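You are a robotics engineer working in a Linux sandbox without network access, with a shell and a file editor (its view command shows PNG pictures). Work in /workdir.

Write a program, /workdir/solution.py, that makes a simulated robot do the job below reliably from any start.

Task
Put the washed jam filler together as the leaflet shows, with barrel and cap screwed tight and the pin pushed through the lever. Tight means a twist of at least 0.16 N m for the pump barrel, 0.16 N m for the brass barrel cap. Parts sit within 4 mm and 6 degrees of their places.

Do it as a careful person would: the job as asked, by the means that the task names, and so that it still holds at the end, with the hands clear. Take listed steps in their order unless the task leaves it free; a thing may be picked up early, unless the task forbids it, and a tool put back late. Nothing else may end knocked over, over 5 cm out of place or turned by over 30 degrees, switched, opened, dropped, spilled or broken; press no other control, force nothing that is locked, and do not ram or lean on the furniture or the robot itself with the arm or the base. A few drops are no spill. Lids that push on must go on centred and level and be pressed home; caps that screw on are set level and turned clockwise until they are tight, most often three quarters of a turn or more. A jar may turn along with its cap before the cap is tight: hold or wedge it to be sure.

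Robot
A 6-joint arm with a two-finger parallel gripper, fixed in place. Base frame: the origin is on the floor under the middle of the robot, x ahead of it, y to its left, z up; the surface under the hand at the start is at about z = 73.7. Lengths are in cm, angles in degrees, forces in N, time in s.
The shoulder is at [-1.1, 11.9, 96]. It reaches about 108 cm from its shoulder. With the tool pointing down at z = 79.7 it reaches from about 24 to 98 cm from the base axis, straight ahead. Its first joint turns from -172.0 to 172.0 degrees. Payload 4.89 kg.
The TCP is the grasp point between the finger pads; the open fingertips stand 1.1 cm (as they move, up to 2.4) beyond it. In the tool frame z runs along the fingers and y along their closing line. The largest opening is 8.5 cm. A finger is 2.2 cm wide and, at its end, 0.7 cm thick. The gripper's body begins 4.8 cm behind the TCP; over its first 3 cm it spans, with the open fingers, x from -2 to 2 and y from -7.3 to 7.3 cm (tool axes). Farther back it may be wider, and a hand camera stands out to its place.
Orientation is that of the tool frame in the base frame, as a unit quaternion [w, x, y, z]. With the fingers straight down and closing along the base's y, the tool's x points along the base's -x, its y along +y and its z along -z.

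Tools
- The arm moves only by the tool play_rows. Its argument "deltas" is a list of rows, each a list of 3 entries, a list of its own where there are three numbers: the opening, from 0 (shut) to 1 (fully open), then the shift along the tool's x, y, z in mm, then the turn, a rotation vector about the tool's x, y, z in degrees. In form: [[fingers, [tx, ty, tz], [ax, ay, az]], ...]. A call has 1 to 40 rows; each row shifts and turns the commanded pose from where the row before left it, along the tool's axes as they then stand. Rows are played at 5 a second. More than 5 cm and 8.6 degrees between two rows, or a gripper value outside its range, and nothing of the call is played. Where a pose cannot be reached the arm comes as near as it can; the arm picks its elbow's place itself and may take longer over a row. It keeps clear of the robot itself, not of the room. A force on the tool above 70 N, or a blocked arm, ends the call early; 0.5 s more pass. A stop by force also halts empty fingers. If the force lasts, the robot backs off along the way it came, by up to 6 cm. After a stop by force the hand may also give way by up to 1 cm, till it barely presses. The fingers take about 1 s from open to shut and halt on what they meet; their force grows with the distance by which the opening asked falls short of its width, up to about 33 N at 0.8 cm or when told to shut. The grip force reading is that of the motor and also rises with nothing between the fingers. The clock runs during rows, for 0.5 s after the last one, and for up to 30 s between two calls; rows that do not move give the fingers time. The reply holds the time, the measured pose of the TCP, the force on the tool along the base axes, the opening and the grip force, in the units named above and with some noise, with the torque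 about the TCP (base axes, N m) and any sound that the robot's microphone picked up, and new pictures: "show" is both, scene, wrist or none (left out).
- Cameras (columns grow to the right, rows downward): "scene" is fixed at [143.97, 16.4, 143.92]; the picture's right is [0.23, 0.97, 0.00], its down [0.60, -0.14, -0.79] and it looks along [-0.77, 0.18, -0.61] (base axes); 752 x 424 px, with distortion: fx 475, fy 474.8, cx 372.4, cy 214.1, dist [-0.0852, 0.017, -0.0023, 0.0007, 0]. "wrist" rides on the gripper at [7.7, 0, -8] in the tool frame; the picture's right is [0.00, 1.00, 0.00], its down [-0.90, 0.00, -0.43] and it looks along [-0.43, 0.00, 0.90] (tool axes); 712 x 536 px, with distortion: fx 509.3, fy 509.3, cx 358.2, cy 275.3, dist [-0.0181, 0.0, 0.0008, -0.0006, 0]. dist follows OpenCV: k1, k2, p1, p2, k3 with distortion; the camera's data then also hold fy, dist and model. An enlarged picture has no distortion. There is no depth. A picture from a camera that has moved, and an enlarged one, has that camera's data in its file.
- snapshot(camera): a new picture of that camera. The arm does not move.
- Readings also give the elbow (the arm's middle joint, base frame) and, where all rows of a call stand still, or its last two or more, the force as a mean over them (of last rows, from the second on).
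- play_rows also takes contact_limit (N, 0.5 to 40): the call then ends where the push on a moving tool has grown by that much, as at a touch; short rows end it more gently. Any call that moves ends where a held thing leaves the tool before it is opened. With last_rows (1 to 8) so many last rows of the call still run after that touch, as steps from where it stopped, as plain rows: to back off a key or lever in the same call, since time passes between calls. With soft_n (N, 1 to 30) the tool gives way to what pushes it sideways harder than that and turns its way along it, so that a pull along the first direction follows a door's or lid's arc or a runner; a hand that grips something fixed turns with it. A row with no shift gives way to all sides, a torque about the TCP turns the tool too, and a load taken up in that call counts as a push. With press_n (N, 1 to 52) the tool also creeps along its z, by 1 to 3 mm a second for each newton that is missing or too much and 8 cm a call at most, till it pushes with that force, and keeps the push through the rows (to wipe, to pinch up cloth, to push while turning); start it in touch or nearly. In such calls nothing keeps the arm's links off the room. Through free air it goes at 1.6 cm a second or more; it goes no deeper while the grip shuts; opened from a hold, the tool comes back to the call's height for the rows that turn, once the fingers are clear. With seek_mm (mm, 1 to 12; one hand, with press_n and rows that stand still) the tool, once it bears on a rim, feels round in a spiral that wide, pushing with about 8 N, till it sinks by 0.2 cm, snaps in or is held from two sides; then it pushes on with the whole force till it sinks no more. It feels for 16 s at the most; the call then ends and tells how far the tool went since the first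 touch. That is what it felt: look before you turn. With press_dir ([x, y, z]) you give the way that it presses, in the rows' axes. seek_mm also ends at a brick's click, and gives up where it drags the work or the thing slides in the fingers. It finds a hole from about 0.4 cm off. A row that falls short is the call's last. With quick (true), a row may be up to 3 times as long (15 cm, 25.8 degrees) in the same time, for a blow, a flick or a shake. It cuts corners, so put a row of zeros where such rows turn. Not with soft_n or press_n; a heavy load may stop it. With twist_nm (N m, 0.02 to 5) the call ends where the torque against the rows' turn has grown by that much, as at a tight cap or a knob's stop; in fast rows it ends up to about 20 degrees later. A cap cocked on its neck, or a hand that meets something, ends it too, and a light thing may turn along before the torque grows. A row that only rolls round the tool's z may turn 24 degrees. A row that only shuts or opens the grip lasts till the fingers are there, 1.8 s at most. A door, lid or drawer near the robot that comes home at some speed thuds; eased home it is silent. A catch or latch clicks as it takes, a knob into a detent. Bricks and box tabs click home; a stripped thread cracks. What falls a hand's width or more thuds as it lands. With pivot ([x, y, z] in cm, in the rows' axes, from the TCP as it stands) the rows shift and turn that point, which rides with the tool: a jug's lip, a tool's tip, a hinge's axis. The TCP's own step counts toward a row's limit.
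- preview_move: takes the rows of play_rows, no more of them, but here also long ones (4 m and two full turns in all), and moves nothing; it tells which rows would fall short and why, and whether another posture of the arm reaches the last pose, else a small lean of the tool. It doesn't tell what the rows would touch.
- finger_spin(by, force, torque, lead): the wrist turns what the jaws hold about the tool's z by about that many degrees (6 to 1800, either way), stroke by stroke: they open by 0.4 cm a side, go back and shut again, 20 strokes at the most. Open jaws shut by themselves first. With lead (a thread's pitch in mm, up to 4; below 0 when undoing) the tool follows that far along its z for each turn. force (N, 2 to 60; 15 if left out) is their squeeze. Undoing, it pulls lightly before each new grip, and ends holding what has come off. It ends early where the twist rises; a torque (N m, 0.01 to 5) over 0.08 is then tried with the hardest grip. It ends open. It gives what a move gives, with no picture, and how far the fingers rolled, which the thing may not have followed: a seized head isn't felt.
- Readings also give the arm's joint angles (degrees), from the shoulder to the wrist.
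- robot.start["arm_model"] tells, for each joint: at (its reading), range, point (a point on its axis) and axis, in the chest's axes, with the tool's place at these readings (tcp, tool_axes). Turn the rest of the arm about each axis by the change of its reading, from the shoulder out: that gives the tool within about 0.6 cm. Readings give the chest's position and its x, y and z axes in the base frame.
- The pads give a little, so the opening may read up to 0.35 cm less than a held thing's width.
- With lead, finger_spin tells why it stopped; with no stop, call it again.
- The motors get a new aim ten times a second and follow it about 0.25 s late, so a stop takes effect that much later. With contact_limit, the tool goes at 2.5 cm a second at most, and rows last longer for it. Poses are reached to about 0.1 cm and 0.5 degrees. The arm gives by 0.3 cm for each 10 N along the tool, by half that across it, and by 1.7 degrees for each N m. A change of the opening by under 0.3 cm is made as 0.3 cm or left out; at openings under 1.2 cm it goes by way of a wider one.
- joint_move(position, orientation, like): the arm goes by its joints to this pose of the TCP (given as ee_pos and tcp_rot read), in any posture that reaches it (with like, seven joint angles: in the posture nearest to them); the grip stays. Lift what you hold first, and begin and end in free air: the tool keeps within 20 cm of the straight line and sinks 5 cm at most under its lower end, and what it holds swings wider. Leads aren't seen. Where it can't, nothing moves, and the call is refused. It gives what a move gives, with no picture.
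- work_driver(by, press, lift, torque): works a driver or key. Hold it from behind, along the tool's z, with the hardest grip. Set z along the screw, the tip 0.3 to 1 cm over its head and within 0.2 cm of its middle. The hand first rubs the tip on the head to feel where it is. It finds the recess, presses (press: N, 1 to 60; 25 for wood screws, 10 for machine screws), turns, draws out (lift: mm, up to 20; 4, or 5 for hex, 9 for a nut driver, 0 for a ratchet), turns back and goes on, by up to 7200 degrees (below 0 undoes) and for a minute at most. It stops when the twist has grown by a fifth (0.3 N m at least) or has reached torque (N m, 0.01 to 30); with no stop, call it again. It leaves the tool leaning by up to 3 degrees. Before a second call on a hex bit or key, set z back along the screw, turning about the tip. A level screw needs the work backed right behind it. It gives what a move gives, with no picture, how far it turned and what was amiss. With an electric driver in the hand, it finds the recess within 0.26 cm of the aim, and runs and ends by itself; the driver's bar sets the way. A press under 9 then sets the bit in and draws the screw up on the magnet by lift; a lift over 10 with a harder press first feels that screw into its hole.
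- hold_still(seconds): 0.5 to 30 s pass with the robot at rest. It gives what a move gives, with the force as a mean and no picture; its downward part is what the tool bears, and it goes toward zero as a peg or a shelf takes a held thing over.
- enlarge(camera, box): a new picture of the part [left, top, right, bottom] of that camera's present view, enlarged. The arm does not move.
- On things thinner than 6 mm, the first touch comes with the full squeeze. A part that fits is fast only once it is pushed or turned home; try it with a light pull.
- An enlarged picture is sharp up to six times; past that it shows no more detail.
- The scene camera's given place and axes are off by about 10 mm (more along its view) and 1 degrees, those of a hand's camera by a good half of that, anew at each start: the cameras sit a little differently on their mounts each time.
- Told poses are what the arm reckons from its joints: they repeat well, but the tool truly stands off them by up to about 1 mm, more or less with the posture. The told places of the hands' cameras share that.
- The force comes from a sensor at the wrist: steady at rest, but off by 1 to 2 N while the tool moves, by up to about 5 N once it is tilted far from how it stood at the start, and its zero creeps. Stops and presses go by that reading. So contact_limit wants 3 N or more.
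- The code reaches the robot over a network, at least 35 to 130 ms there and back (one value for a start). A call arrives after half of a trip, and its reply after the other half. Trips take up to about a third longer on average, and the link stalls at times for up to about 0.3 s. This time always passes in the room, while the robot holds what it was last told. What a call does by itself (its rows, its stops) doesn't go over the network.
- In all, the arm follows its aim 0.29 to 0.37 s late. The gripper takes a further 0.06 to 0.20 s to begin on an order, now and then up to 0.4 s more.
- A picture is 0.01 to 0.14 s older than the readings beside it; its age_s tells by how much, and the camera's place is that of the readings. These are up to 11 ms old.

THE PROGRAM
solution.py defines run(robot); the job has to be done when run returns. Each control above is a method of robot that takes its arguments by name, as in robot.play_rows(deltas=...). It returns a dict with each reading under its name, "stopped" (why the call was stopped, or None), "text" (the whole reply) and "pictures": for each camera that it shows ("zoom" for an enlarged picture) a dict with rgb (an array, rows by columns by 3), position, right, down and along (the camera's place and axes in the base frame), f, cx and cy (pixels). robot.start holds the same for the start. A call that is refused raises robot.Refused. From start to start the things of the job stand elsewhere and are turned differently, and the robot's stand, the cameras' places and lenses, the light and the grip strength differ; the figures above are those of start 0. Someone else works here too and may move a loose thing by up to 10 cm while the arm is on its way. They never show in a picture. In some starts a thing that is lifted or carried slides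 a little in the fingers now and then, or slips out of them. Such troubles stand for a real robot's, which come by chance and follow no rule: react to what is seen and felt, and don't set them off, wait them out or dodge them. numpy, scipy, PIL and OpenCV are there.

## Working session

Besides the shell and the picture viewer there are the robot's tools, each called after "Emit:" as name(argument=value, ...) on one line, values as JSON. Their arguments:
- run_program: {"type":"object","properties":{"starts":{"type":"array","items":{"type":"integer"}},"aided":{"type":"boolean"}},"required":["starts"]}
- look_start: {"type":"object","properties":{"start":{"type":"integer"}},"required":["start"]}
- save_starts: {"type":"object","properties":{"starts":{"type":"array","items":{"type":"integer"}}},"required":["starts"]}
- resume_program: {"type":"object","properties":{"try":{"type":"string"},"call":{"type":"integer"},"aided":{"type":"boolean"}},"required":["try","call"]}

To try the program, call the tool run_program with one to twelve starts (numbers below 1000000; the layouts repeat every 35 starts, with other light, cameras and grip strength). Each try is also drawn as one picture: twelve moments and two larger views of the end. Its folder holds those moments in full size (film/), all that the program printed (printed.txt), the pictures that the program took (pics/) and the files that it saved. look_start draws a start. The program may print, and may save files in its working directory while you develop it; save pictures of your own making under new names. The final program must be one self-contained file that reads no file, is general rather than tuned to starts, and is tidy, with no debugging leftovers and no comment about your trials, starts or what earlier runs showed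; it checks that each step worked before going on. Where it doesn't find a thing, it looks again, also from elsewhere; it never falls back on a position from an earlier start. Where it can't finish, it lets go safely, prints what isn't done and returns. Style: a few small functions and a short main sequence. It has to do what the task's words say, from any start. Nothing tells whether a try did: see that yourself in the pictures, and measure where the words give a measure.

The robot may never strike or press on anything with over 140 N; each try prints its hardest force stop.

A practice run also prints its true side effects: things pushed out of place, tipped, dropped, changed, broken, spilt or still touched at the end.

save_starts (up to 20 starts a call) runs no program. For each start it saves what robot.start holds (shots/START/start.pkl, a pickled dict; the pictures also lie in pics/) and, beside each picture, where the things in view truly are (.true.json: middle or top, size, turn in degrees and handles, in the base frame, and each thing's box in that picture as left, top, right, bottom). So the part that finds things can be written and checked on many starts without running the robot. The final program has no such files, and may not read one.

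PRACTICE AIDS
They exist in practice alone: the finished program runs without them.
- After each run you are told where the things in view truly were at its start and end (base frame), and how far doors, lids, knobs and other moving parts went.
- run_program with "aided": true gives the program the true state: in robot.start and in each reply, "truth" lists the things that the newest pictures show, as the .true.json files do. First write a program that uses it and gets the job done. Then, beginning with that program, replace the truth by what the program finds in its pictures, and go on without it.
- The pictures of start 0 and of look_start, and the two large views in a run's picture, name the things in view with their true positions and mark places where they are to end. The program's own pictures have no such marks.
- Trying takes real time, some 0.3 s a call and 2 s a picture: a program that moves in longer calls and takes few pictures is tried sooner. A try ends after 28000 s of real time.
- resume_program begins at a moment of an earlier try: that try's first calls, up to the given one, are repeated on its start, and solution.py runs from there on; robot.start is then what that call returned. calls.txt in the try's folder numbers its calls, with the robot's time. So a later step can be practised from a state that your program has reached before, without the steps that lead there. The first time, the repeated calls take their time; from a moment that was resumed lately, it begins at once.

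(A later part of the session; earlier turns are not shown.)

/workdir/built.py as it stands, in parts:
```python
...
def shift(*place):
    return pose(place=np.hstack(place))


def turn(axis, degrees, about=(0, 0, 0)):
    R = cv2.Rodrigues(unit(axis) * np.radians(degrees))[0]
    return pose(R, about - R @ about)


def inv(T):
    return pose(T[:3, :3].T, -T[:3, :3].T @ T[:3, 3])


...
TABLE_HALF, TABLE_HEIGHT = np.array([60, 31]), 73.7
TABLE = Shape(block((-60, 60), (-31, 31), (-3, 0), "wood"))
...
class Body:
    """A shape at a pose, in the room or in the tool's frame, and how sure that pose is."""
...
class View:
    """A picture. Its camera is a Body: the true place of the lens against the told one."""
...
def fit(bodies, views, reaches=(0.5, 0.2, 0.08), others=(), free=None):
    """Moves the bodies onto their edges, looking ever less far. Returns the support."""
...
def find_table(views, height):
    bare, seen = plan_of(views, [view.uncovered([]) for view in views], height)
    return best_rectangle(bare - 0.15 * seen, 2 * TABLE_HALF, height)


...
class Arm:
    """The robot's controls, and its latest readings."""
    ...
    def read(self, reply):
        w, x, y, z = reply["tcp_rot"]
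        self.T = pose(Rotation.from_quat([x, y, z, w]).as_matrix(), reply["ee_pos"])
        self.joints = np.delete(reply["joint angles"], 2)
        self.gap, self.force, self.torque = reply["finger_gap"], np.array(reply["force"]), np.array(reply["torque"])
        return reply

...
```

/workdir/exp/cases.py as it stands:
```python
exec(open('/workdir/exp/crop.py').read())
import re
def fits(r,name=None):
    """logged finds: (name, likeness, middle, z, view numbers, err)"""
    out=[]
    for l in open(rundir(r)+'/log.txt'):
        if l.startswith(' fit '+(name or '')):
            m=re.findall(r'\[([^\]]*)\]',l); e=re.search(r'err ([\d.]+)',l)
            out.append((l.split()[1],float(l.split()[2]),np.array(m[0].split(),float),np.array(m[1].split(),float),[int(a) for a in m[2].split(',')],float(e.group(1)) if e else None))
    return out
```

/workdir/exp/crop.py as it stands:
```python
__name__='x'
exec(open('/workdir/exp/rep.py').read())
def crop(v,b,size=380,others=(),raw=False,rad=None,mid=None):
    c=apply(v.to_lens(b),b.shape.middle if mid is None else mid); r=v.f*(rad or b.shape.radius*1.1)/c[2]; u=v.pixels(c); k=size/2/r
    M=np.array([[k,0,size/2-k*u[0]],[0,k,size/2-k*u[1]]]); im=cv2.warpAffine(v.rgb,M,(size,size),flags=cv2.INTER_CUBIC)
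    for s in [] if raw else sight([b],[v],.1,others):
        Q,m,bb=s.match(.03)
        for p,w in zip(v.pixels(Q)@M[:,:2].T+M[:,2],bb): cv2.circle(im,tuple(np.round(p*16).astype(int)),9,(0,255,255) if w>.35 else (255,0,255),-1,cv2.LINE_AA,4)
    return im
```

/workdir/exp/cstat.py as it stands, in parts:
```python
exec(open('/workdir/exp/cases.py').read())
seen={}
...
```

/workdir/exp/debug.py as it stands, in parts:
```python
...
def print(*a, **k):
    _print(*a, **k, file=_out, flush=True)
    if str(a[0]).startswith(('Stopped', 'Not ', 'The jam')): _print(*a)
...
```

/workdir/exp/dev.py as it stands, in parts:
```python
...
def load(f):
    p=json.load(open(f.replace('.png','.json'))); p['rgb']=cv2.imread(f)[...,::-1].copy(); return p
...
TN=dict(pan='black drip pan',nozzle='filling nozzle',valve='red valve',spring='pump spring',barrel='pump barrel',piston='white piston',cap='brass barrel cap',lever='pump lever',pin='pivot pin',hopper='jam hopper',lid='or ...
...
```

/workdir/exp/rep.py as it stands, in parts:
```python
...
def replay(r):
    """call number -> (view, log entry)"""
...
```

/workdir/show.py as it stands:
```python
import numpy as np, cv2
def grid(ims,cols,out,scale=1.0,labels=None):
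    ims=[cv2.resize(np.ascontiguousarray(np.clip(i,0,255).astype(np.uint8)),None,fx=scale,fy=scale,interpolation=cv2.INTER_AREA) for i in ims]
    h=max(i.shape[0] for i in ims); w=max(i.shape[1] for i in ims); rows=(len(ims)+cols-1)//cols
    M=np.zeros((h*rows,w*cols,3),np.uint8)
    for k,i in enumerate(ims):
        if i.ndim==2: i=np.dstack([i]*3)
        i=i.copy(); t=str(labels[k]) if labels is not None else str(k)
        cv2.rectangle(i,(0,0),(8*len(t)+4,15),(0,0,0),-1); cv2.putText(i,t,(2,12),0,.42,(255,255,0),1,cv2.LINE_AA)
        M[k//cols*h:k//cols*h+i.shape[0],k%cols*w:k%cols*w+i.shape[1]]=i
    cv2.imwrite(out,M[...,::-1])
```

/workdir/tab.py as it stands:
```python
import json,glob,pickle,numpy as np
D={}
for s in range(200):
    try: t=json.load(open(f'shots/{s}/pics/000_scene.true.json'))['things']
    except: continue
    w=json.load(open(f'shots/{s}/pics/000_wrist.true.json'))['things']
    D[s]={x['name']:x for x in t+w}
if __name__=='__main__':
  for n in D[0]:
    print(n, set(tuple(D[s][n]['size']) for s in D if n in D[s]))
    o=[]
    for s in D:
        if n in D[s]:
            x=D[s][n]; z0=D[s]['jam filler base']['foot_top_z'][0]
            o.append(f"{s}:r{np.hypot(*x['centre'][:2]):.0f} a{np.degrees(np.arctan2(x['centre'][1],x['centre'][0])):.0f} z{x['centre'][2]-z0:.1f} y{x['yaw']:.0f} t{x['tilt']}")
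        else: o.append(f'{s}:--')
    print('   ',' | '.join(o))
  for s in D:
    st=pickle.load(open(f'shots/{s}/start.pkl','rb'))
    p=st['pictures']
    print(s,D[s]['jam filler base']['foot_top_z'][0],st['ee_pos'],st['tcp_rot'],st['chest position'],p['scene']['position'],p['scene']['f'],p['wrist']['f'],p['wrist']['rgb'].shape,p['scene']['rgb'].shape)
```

Emit:
save_starts(starts=[385,386,387,388,389,390,391,392,393,394,395,396,397,398,399,400,401,402,403,404])

```text
shots/385: start.pkl, pics/000_scene.true.json, pics/000_wrist.true.json
shots/386: start.pkl, pics/000_scene.true.json, pics/000_wrist.true.json
shots/387: start.pkl, pics/000_scene.true.json, pics/000_wrist.true.json
shots/388: start.pkl, pics/000_scene.true.json, pics/000_wrist.true.json
shots/389: start.pkl, pics/000_scene.true.json, pics/000_wrist.true.json
shots/390: start.pkl, pics/000_scene.true.json, pics/000_wrist.true.json
shots/391: start.pkl, pics/000_scene.true.json, pics/000_wrist.true.json
shots/392: start.pkl, pics/000_scene.true.json, pics/000_wrist.true.json
shots/393: start.pkl, pics/000_scene.true.json, pics/000_wrist.true.json
shots/394: start.pkl, pics/000_scene.true.json, pics/000_wrist.true.json
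shots/395: start.pkl, pics/000_scene.true.json, pics/000_wrist.true.json
shots/396: start.pkl, pics/000_scene.true.json, pics/000_wrist.true.json
shots/397: start.pkl, pics/000_scene.true.json, pics/000_wrist.true.json
shots/398: start.pkl, pics/000_scene.true.json, pics/000_wrist.true.json
shots/399: start.pkl, pics/000_scene.true.json, pics/000_wrist.true.json
shots/400: start.pkl, pics/000_scene.true.json, pics/000_wrist.true.json
shots/401: start.pkl, pics/000_scene.true.json, pics/000_wrist.true.json
shots/402: start.pkl, pics/000_scene.true.json, pics/000_wrist.true.json
shots/403: start.pkl, pics/000_scene.true.json, pics/000_wrist.true.json
shots/404: start.pkl, pics/000_scene.true.json, pics/000_wrist.true.json
```

Emit:
save_starts(starts=[428,429,430,431,432,433,434,435,436,437,438,439,440,441,442,443,444,445,446,447])

```text
shots/428: start.pkl, pics/000_scene.true.json, pics/000_wrist.true.json
shots/429: start.pkl, pics/000_scene.true.json, pics/000_wrist.true.json
shots/430: start.pkl, pics/000_scene.true.json, pics/000_wrist.true.json
shots/431: start.pkl, pics/000_scene.true.json, pics/000_wrist.true.json
shots/432: start.pkl, pics/000_scene.true.json, pics/000_wrist.true.json
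shots/433: start.pkl, pics/000_scene.true.json, pics/000_wrist.true.json
shots/434: start.pkl, pics/000_scene.true.json, pics/000_wrist.true.json
shots/435: start.pkl, pics/000_scene.true.json, pics/000_wrist.true.json
shots/436: start.pkl, pics/000_scene.true.json, pics/000_wrist.true.json
shots/437: start.pkl, pics/000_scene.true.json, pics/000_wrist.true.json
shots/438: start.pkl, pics/000_scene.true.json, pics/000_wrist.true.json
shots/439: start.pkl, pics/000_scene.true.json, pics/000_wrist.true.json
shots/440: start.pkl, pics/000_scene.true.json, pics/000_wrist.true.json
shots/441: start.pkl, pics/000_scene.true.json, pics/000_wrist.true.json
shots/442: start.pkl, pics/000_scene.true.json, pics/000_wrist.true.json
shots/443: start.pkl, pics/000_scene.true.json, pics/000_wrist.true.json
shots/444: start.pkl, pics/000_scene.true.json, pics/000_wrist.true.json
shots/445: start.pkl, pics/000_scene.true.json, pics/000_wrist.true.json
shots/446: start.pkl, pics/000_scene.true.json, pics/000_wrist.true.json
shots/447: start.pkl, pics/000_scene.true.json, pics/000_wrist.true.json
```

Emit:
save_starts(starts=[463,464,465,466,467,468,469,470,471,472,473,474,475,476,477,478,479,480,481,482])

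```text
shots/463: start.pkl, pics/000_scene.true.json, pics/000_wrist.true.json
shots/464: start.pkl, pics/000_scene.true.json, pics/000_wrist.true.json
shots/465: start.pkl, pics/000_scene.true.json, pics/000_wrist.true.json
shots/466: start.pkl, pics/000_scene.true.json, pics/000_wrist.true.json
shots/467: start.pkl, pics/000_scene.true.json, pics/000_wrist.true.json
shots/468: start.pkl, pics/000_scene.true.json, pics/000_wrist.true.json
start 469: the simulator could not run this start; take another
shots/470: start.pkl, pics/000_scene.true.json, pics/000_wrist.true.json
shots/471: start.pkl, pics/000_scene.true.json, pics/000_wrist.true.json
shots/472: start.pkl, pics/000_scene.true.json, pics/000_wrist.true.json
shots/473: start.pkl, pics/000_scene.true.json, pics/000_wrist.true.json
shots/474: start.pkl, pics/000_scene.true.json, pics/000_wrist.true.json
shots/475: start.pkl, pics/000_scene.true.json, pics/000_wrist.true.json
shots/476: start.pkl, pics/000_scene.true.json, pics/000_wrist.true.json
shots/477: start.pkl, pics/000_scene.true.json, pics/000_wrist.true.json
shots/478: start.pkl, pics/000_scene.true.json, pics/000_wrist.true.json
shots/479: start.pkl, pics/000_scene.true.json, pics/000_wrist.true.json
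shots/480: start.pkl, pics/000_scene.true.json, pics/000_wrist.true.json
shots/481: start.pkl, pics/000_scene.true.json, pics/000_wrist.true.json
shots/482: start.pkl, pics/000_scene.true.json, pics/000_wrist.true.json
```

Emit:
save_starts(starts=[490,491,492,493,494,495,496,497,498,499,500,501,510,511,512,513,514,515,516,517])

```text
shots/490: start.pkl, pics/000_scene.true.json, pics/000_wrist.true.json
shots/491: start.pkl, pics/000_scene.true.json, pics/000_wrist.true.json
shots/492: start.pkl, pics/000_scene.true.json, pics/000_wrist.true.json
shots/493: start.pkl, pics/000_scene.true.json, pics/000_wrist.true.json
shots/494: start.pkl, pics/000_scene.true.json, pics/000_wrist.true.json
shots/495: start.pkl, pics/000_scene.true.json, pics/000_wrist.true.json
shots/496: start.pkl, pics/000_scene.true.json, pics/000_wrist.true.json
shots/497: start.pkl, pics/000_scene.true.json, pics/000_wrist.true.json
shots/498: start.pkl, pics/000_scene.true.json, pics/000_wrist.true.json
shots/499: start.pkl, pics/000_scene.true.json, pics/000_wrist.true.json
shots/500: start.pkl, pics/000_scene.true.json, pics/000_wrist.true.json
shots/501: start.pkl, pics/000_scene.true.json, pics/000_wrist.true.json
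shots/510: start.pkl, pics/000_scene.true.json, pics/000_wrist.true.json
shots/511: start.pkl, pics/000_scene.true.json, pics/000_wrist.true.json
shots/512: start.pkl, pics/000_scene.true.json, pics/000_wrist.true.json
shots/513: start.pkl, pics/000_scene.true.json, pics/000_wrist.true.json
shots/514: start.pkl, pics/000_scene.true.json, pics/000_wrist.true.json
shots/515: start.pkl, pics/000_scene.true.json, pics/000_wrist.true.json
shots/516: start.pkl, pics/000_scene.true.json, pics/000_wrist.true.json
shots/517: start.pkl, pics/000_scene.true.json, pics/000_wrist.true.json
```

```bash
cd /workdir && cat > exp/shots.py <<'E'
exec(open('/workdir/exp/dev.py').read())
S=sorted(int(d.split('/')[-1]) for d in glob.glob('/workdir/shots/*') if int(d.split('/')[-1])>=350)
for cam,out in (('wrist','a'),('scene','b')):
    ims=[cv2.resize(pickle.load(open(f'shots/{s}/start.pkl','rb'))['pictures'][cam]['rgb'],(160,120) if cam=='wrist' else (176,100),interpolation=cv2.INTER_AREA) for s in S]
    grid(ims,10,f'/workdir/v/{out}.png',1,[str(s) for s in S])
E
python3 exp/shots.py
```

```text
(no output)
```

View /workdir/v/a.png

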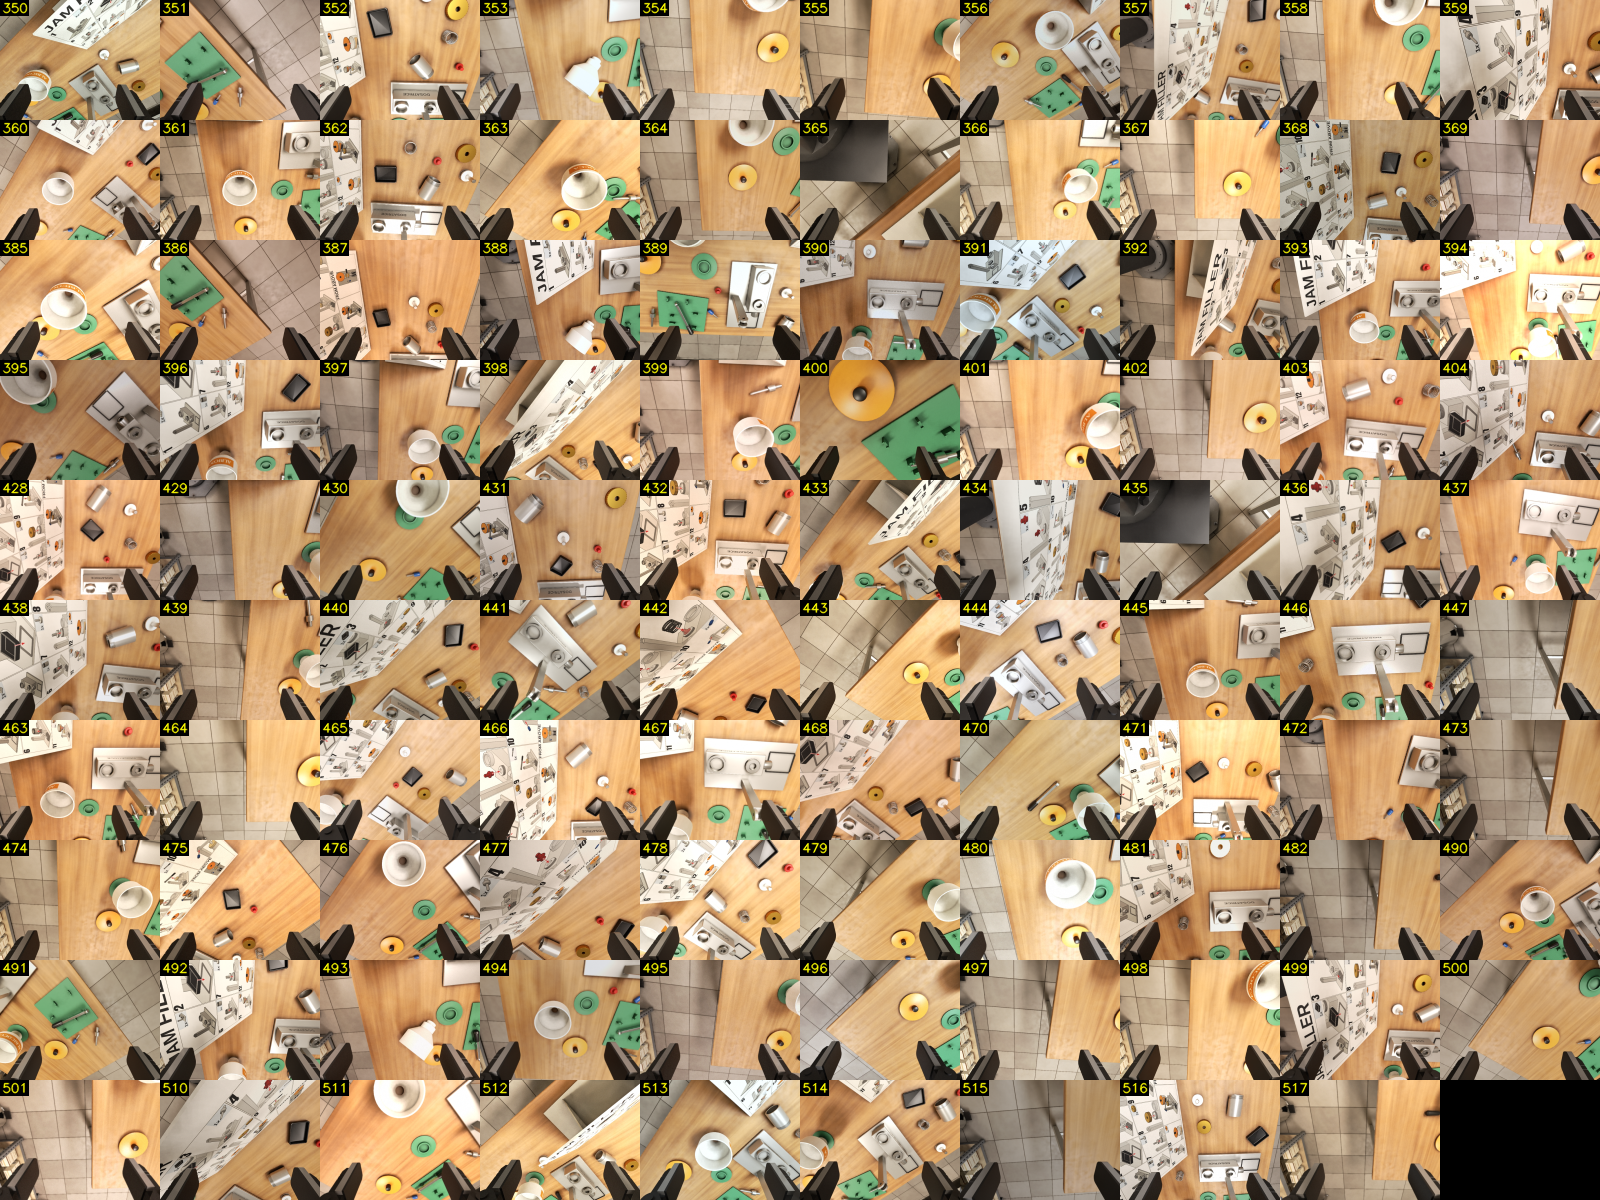

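View /workdir/v/b.png

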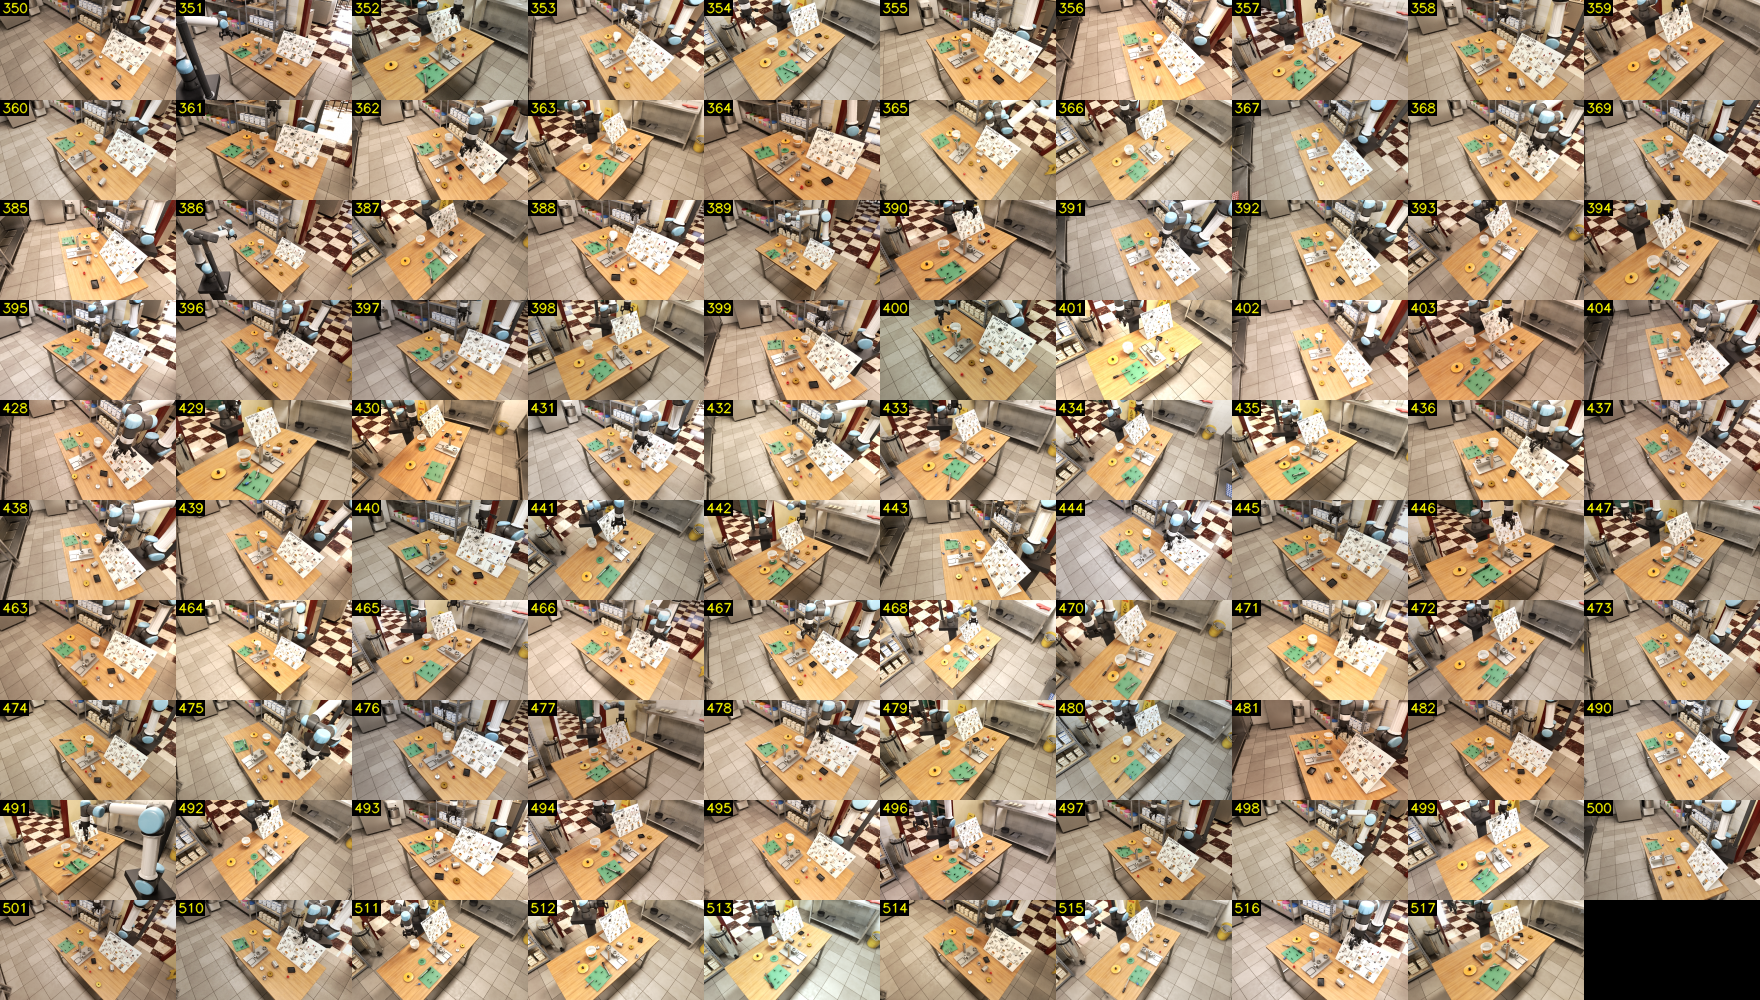

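```bash
cd /workdir && cat tab.py | head -30; python3 -c "
import json
t=json.load(open('shots/401/pics/000_scene.true.json')); print(type(t)); print(json.dumps(t)[:900])
print([x['name'] for x in (t['things'] if isinstance(t,dict) else t)])"
```

```text
import json,glob,pickle,numpy as np
D={}
for s in range(200):
    try: t=json.load(open(f'shots/{s}/pics/000_scene.true.json'))['things']
    except: continue
    w=json.load(open(f'shots/{s}/pics/000_wrist.true.json'))['things']
    D[s]={x['name']:x for x in t+w}
if __name__=='__main__':
  for n in D[0]:
    print(n, set(tuple(D[s][n]['size']) for s in D if n in D[s]))
    o=[]
    for s in D:
        if n in D[s]:
            x=D[s][n]; z0=D[s]['jam filler base']['foot_top_z'][0]
            o.append(f"{s}:r{np.hypot(*x['centre'][:2]):.0f} a{np.degrees(np.arctan2(x['centre'][1],x['centre'][0])):.0f} z{x['centre'][2]-z0:.1f} y{x['yaw']:.0f} t{x['tilt']}")
        else: o.append(f'{s}:--')
    print('   ',' | '.join(o))
  for s in D:
    st=pickle.load(open(f'shots/{s}/start.pkl','rb'))
    p=st['pictures']
    print(s,D[s]['jam filler base']['foot_top_z'][0],st['ee_pos'],st['tcp_rot'],st['chest position'],p['scene']['position'],p['scene']['f'],p['wrist']['f'],p['wrist']['rgb'].shape,p['scene']['rgb'].shape)
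<class 'dict'>
{"time_s": 0.0, "things": [{"name": "jam filler base", "centre": [22.5, 72.6, 83.7], "size": [16.0, 27.7, 18.3], "yaw": -1.0, "tilt": 0, "foot_top_z": [74.5, 92.8], "box": [352, 165, 471, 283]}, {"name": "black drip pan", "centre": [2.3, 60.8, 75.4], "size": [5.6, 7.2, 1.8], "yaw": -146.0, "tilt": 0, "foot_top_z": [74.5, 76.3], "box": [425, 151, 455, 175]}, {"name": "filling nozzle", "centre": [46.7, 91.1, 75.7], "size": [2.3, 9.6, 2.3], "yaw": -97.0, "tilt": 0, "foot_top_z": [74.5, 76.8], "box": [353, 327, 396, 351]}, {"name": "red valve", "centre": [35.6, 79.9, 76.1], "size": [2.4, 2.4, 3.2], "yaw": -176.0, "tilt": 0, "foot_top_z": [74.5, 77.7], "box": [380, 266, 391, 278]}, {"name": "pump spring", "centre": [20.0, 93.5, 76.3], "size": [3.7, 3.7, 3.6], "yaw": 124.0, "tilt": 0, "foot_top_z": [74.5, 78.1], "box": [468, 269, 486, 289]}, {"name": "white piston", "centre": [-1.2, 70.3, 77.4
['jam filler base', 'black drip pan', 'filling nozzle', 'red valve', 'pump spring', 'white piston', 'pump lever', 'pivot pin', 'jam hopper', 'orange hopper lid', 'pump barrel', 'brass barrel cap', 'green hopper stand']
```

```bash
cd /workdir && cat > exp/runs.py <<'E'
def surveyed():
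    seen={}
    for f in sorted(glob.glob('/workdir/runs/*/log.pkl'))[9:]:
        r=f.split('/')[-2]; L=open(f[:-3]+'txt').read()
        if ' fit spring' in L and ' fit leaflet' in L: seen[int(r.split('start')[1])]=r
    return dict(sorted(seen.items()))
E
cat > exp/tabref.py <<'E'
# edge-refined table poses per layout
exec(open('/workdir/exp/cases.py').read()); exec(open('/workdir/exp/runs.py').read())
yaw=lambda T:(np.degrees(np.arctan2(T[1,0],T[0,0]))+90)%180-90
R={}
for s,r in surveyed().items():
    V,E=replay(r); ns=fits(r,'base')[0][4]; e=[E[n] for n in sorted(E) if 'spring' in E[n]['bodies']][0]
    T=e['bodies']['table']; b=Body(TABLE,T,(3,3,.1,.01,.01,3)); vs=[V[n] for n in ns]; t=time.time()
    q=fit([b],vs,(5,2.5,1,.4)); R[s]=b.T
    print(r,T[:2,3],f'{yaw(T):.1f}','->',b.T[:2,3],f'{yaw(b.T):.1f} {q:.2f} {time.time()-t:.1f}s', 'base',(inv(b.T)@e['bodies']['base'])[:2,3],flush=True)
pickle.dump(R,open('exp/tabref.pkl','wb'))
E
python3 exp/tabref.py
```

```text
017_start0 [62.07 27.93] -50.0 -> [62.28 27.51] -50.3 0.81 0.4s base [  1.03 -12.02]
018_start1 [ 75.35 -43.62] 84.0 -> [ 75.46 -43.72] 84.6 0.77 0.3s base [-2.53  6.45]
016_start2 [32.5 55.5] 0.0 -> [32.63 55.23] -0.3 0.80 0.3s base [ 0.26 12.66]
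018_start3 [19.13 62.41] 5.0 -> [18.69 62.54] 4.6 0.88 0.2s base [-2.53 10.19]
017_start4 [25.16 50.25] -3.0 -> [25.22 50.21] -2.8 0.90 0.3s base [  1.97 -10.96]
018_start5 [33.82 49.75] -7.0 -> [34.6  48.45] -6.7 0.62 0.3s base [  1.44 -10.04]
019_start6 [53.76 28.85] -49.0 -> [53.8  28.97] -48.7 0.70 0.3s base [  2.03 -10.89]
019_start7 [22.58 66.5 ] -6.0 -> [22.74 65.64] -5.5 0.60 0.3s base [  3.6  -14.45]
018_start8 [34.23 52.24] -4.0 -> [33.94 51.96] -3.8 0.92 0.3s base [  3.23 -12.99]
019_start9 [19.5 68.5] 0.0 -> [19.95 70.36] -0.6 0.26 0.3s base [-0.51  7.11]
019_start10 [50.9  36.63] -39.0 -> [51.4  37.16] -41.3 0.19 0.3s base [  1.75 -16.33]
019_start11 [23.62 54.36] 2.0 -> [24.5  55.15] 1.6 0.42 0.3s base [-2.52  9.79]
018_start12 [37.76 57.87] -6.0 -> [37.34 57.72] -5.6 0.82 0.3s base [ 5.44 -6.8 ]
019_start13 [60.92 26.56] -42.0 -> [60.71 27.01] -42.6 0.93 0.3s base [  0.2  -10.34]
020_start14 [28.6  63.01] -1.0 -> [28.46 63.11] -0.7 0.92 0.3s base [ -0.76 -13.94]
019_start15 [53.56 26.03] -49.0 -> [53.57 25.5 ] -47.9 0.90 0.3s base [ 4.41 -8.58]
018_start16 [22.6  63.12] -1.0 -> [22.57 63.43] -1.2 0.89 0.3s base [-1.71 -9.43]
019_start17 [20.5 60.5] 0.0 -> [20.57 60.35] -0.9 0.94 0.3s base [-0.8   7.29]
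017_start18 [32.38 53.4 ] -2.0 -> [32.85 53.94] -1.4 0.96 0.3s base [  3.58 -11.53]
023_start20 [67.49 23.1 ] -44.0 -> [66.41 23.35] -42.9 0.84 0.3s base [  1.43 -13.47]
023_start21 [59.38 21.88] -43.0 -> [59.6  22.36] -42.6 0.92 0.3s base [ 7.5 -6.8]
023_start22 [64.75 28.38] -52.0 -> [64.76 27.88] -51.5 0.94 0.3s base [  1.16 -10.77]
023_start23 [62.63 34.44] -42.0 -> [63.66 35.18] -43.2 0.24 0.3s base [  2.46 -10.04]
023_start24 [53.4  29.97] -47.0 -> [53.53 30.01] -46.0 0.84 0.3s base [  7.6  -11.19]
023_start25 [22.63 56.22] 4.0 -> [22.54 56.63] 4.2 0.96 0.3s base [-1.97 15.19]
023_start26 [13.8  55.25] 6.0 -> [13.49 55.27] 6.2 0.96 0.3s base [-4.58 10.85]
023_start27 [30.5 67.5] 0.0 -> [30.9  67.97] -0.4 0.84 0.3s base [-2.43 12.77]
020_start37 [32.5 55.5] 0.0 -> [32.64 55.23] -0.3 0.85 0.3s base [ 0.24 12.67]
020_start38 [18.14 62.32] 5.0 -> [18.45 62.32] 4.8 0.93 0.3s base [-2.53 10.26]
020_start39 [25.16 50.25] -3.0 -> [25.49 50.73] -3.2 0.52 0.3s base [  2.34 -10.38]
020_start40 [33.82 49.75] -7.0 -> [34.12 49.3 ] -6.8 0.76 0.3s base [ 0.96 -9.19]
020_start45 [51.67 36.  ] -39.0 -> [50.9  36.77] -38.5 0.82 0.3s base [  0.75 -17.02]
025_start46 [25.13 59.03] -10.0 -> [24.09 60.15] -9.9 0.12 0.3s base [ 3.14 -4.17]
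020_start47 [37.76 57.87] -6.0 -> [37.48 57.77] -5.7 0.91 0.3s base [ 5.52 -6.82]
020_start49 [28.5 63.5] 0.0 -> [28.4  63.27] -0.7 0.90 0.3s base [ 0.78 13.84]
020_start51 [22.74 63.75] -2.0 -> [22.53 63.46] -1.1 0.76 0.3s base [-1.79 -9.42]
020_start53 [32.42 54.4 ] -2.0 -> [32.88 54.  ] -1.4 0.83 0.3s base [  3.62 -11.47]
020_start54 [32.93 62.35] -4.0 -> [33.13 62.58] -3.9 0.89 0.3s base [ 2.96 -9.55]
025_start62 [31.5 68.5] 0.0 -> [31.05 68.09] -0.5 0.91 0.3s base [-2.51 12.71]
022_start71 [ 51.42 -72.24] 39.0 -> [ 52.08 -72.86] 39.6 0.80 0.3s base [-2.58  6.48]
022_start76 [53.76 28.85] -49.0 -> [53.59 28.93] -48.7 0.89 0.3s base [  2. -11.]
022_start77 [23.4  66.71] -5.0 -> [22.5  66.11] -5.2 0.98 0.3s base [  3.29 -14.  ]
022_start78 [33.23 52.31] -4.0 -> [33.28 50.98] -2.3 0.31 0.3s base [  2.68 -13.58]
022_start82 [37.76 57.87] -6.0 -> [37.39 57.84] -5.7 0.86 0.3s base [ 5.49 -6.8 ]
022_start84 [28.5 63.5] 0.0 -> [28.18 63.17] -0.8 0.70 0.3s base [ 0.92 13.94]
025_start97 [31.71 68.96] -1.0 -> [31.   68.01] -0.5 0.83 0.3s base [  2.43 -12.76]
025_start117 [37.76 57.87] -6.0 -> [37.37 57.68] -5.6 0.88 0.3s base [ 5.49 -6.83]
```

```bash
cd /workdir && cat > exp/scenes.py <<'E'
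exec(open('/workdir/exp/dev.py').read())
R=pickle.load(open('exp/tabref.pkl','rb')); R[10]=R[45]; R[5]=R[40]
yaw=lambda T:(np.degrees(np.arctan2(T[1,0],T[0,0]))+90)%180-90
o=[]
for s in sorted(int(d.split('/')[-1]) for d in glob.glob('/workdir/shots/*')):
    st=pickle.load(open(f'shots/{s}/start.pkl','rb'))
    class Rb: start=st
    arm=Arm(Rb)
    cam=Camera() if 'Camera' in globals() else Body(None,np.eye(4))
    v=View(st['pictures']['scene'],cam,arm.T,arm.gap)
    if 'Camera' in globals(): cam.balance([v])
    T=find_table([v],TABLE_HEIGHT)
    P=lambda t:shift(t['centre'][:2],0)@turn(Z,t['yaw'])
    t={x['name']:x for x in json.load(open(f'shots/{s}/pics/000_scene.true.json'))['things']}.get(TN['base'])
    ref=R[s%35] if t is None else P(t)@inv(P(D[s%35][TN['base']]))@R[s%35]
    d=inv(ref)@T; e=np.hypot(*d[:2,3]); o.append((round(e+abs(yaw(d)),1),s,d[:2,3].round(1),round(yaw(d))))
o.sort(key=lambda x:-x[0]); print(*[f'{a[1]}: {a[2]} {a[3]}' for a in o[:16]],sep='\n'); print(np.median([a[0] for a in o]))
E
python3 exp/scenes.py
```

```text
Traceback (most recent call last):
  File "/workdir/exp/scenes.py", line 15, in <module>
    ref=R[s%35] if t is None else P(t)@inv(P(D[s%35][TN['base']]))@R[s%35]
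                                                                   ~^^^^^^
KeyError: 19
```

```bash
cd /workdir && sed -i 's/R\[10\]=R\[45\];/R[10]=R[45]; R[19]=R[54];/' exp/scenes.py && time python3 exp/scenes.py
```

```text
517: [-6.8  1.3] -3
16: [4.6 2.4] -4
394: [ 7.6 -0.8] 1
356: [-5.1  1.7] -2
481: [7.3 0.9] 0
1: [ 2.7 -2.3] -4
510: [-3.   2.7] -3
352: [3.9 1.4] -3
24: [ 5. -3.] -1
474: [ 6.2 -2.8] 0
4: [-4.9 -1.5] -1
402: [ 3.2 -0.3] -3
515: [ 5.1 -0.9] 1
365: [-2.6 -0.7] -3
23: [ 4.9 -0. ] -1
359: [-1.3 -5.2] 0
3.9
real	0m19.647s
user	0m24.179s
sys	0m3.547s
```

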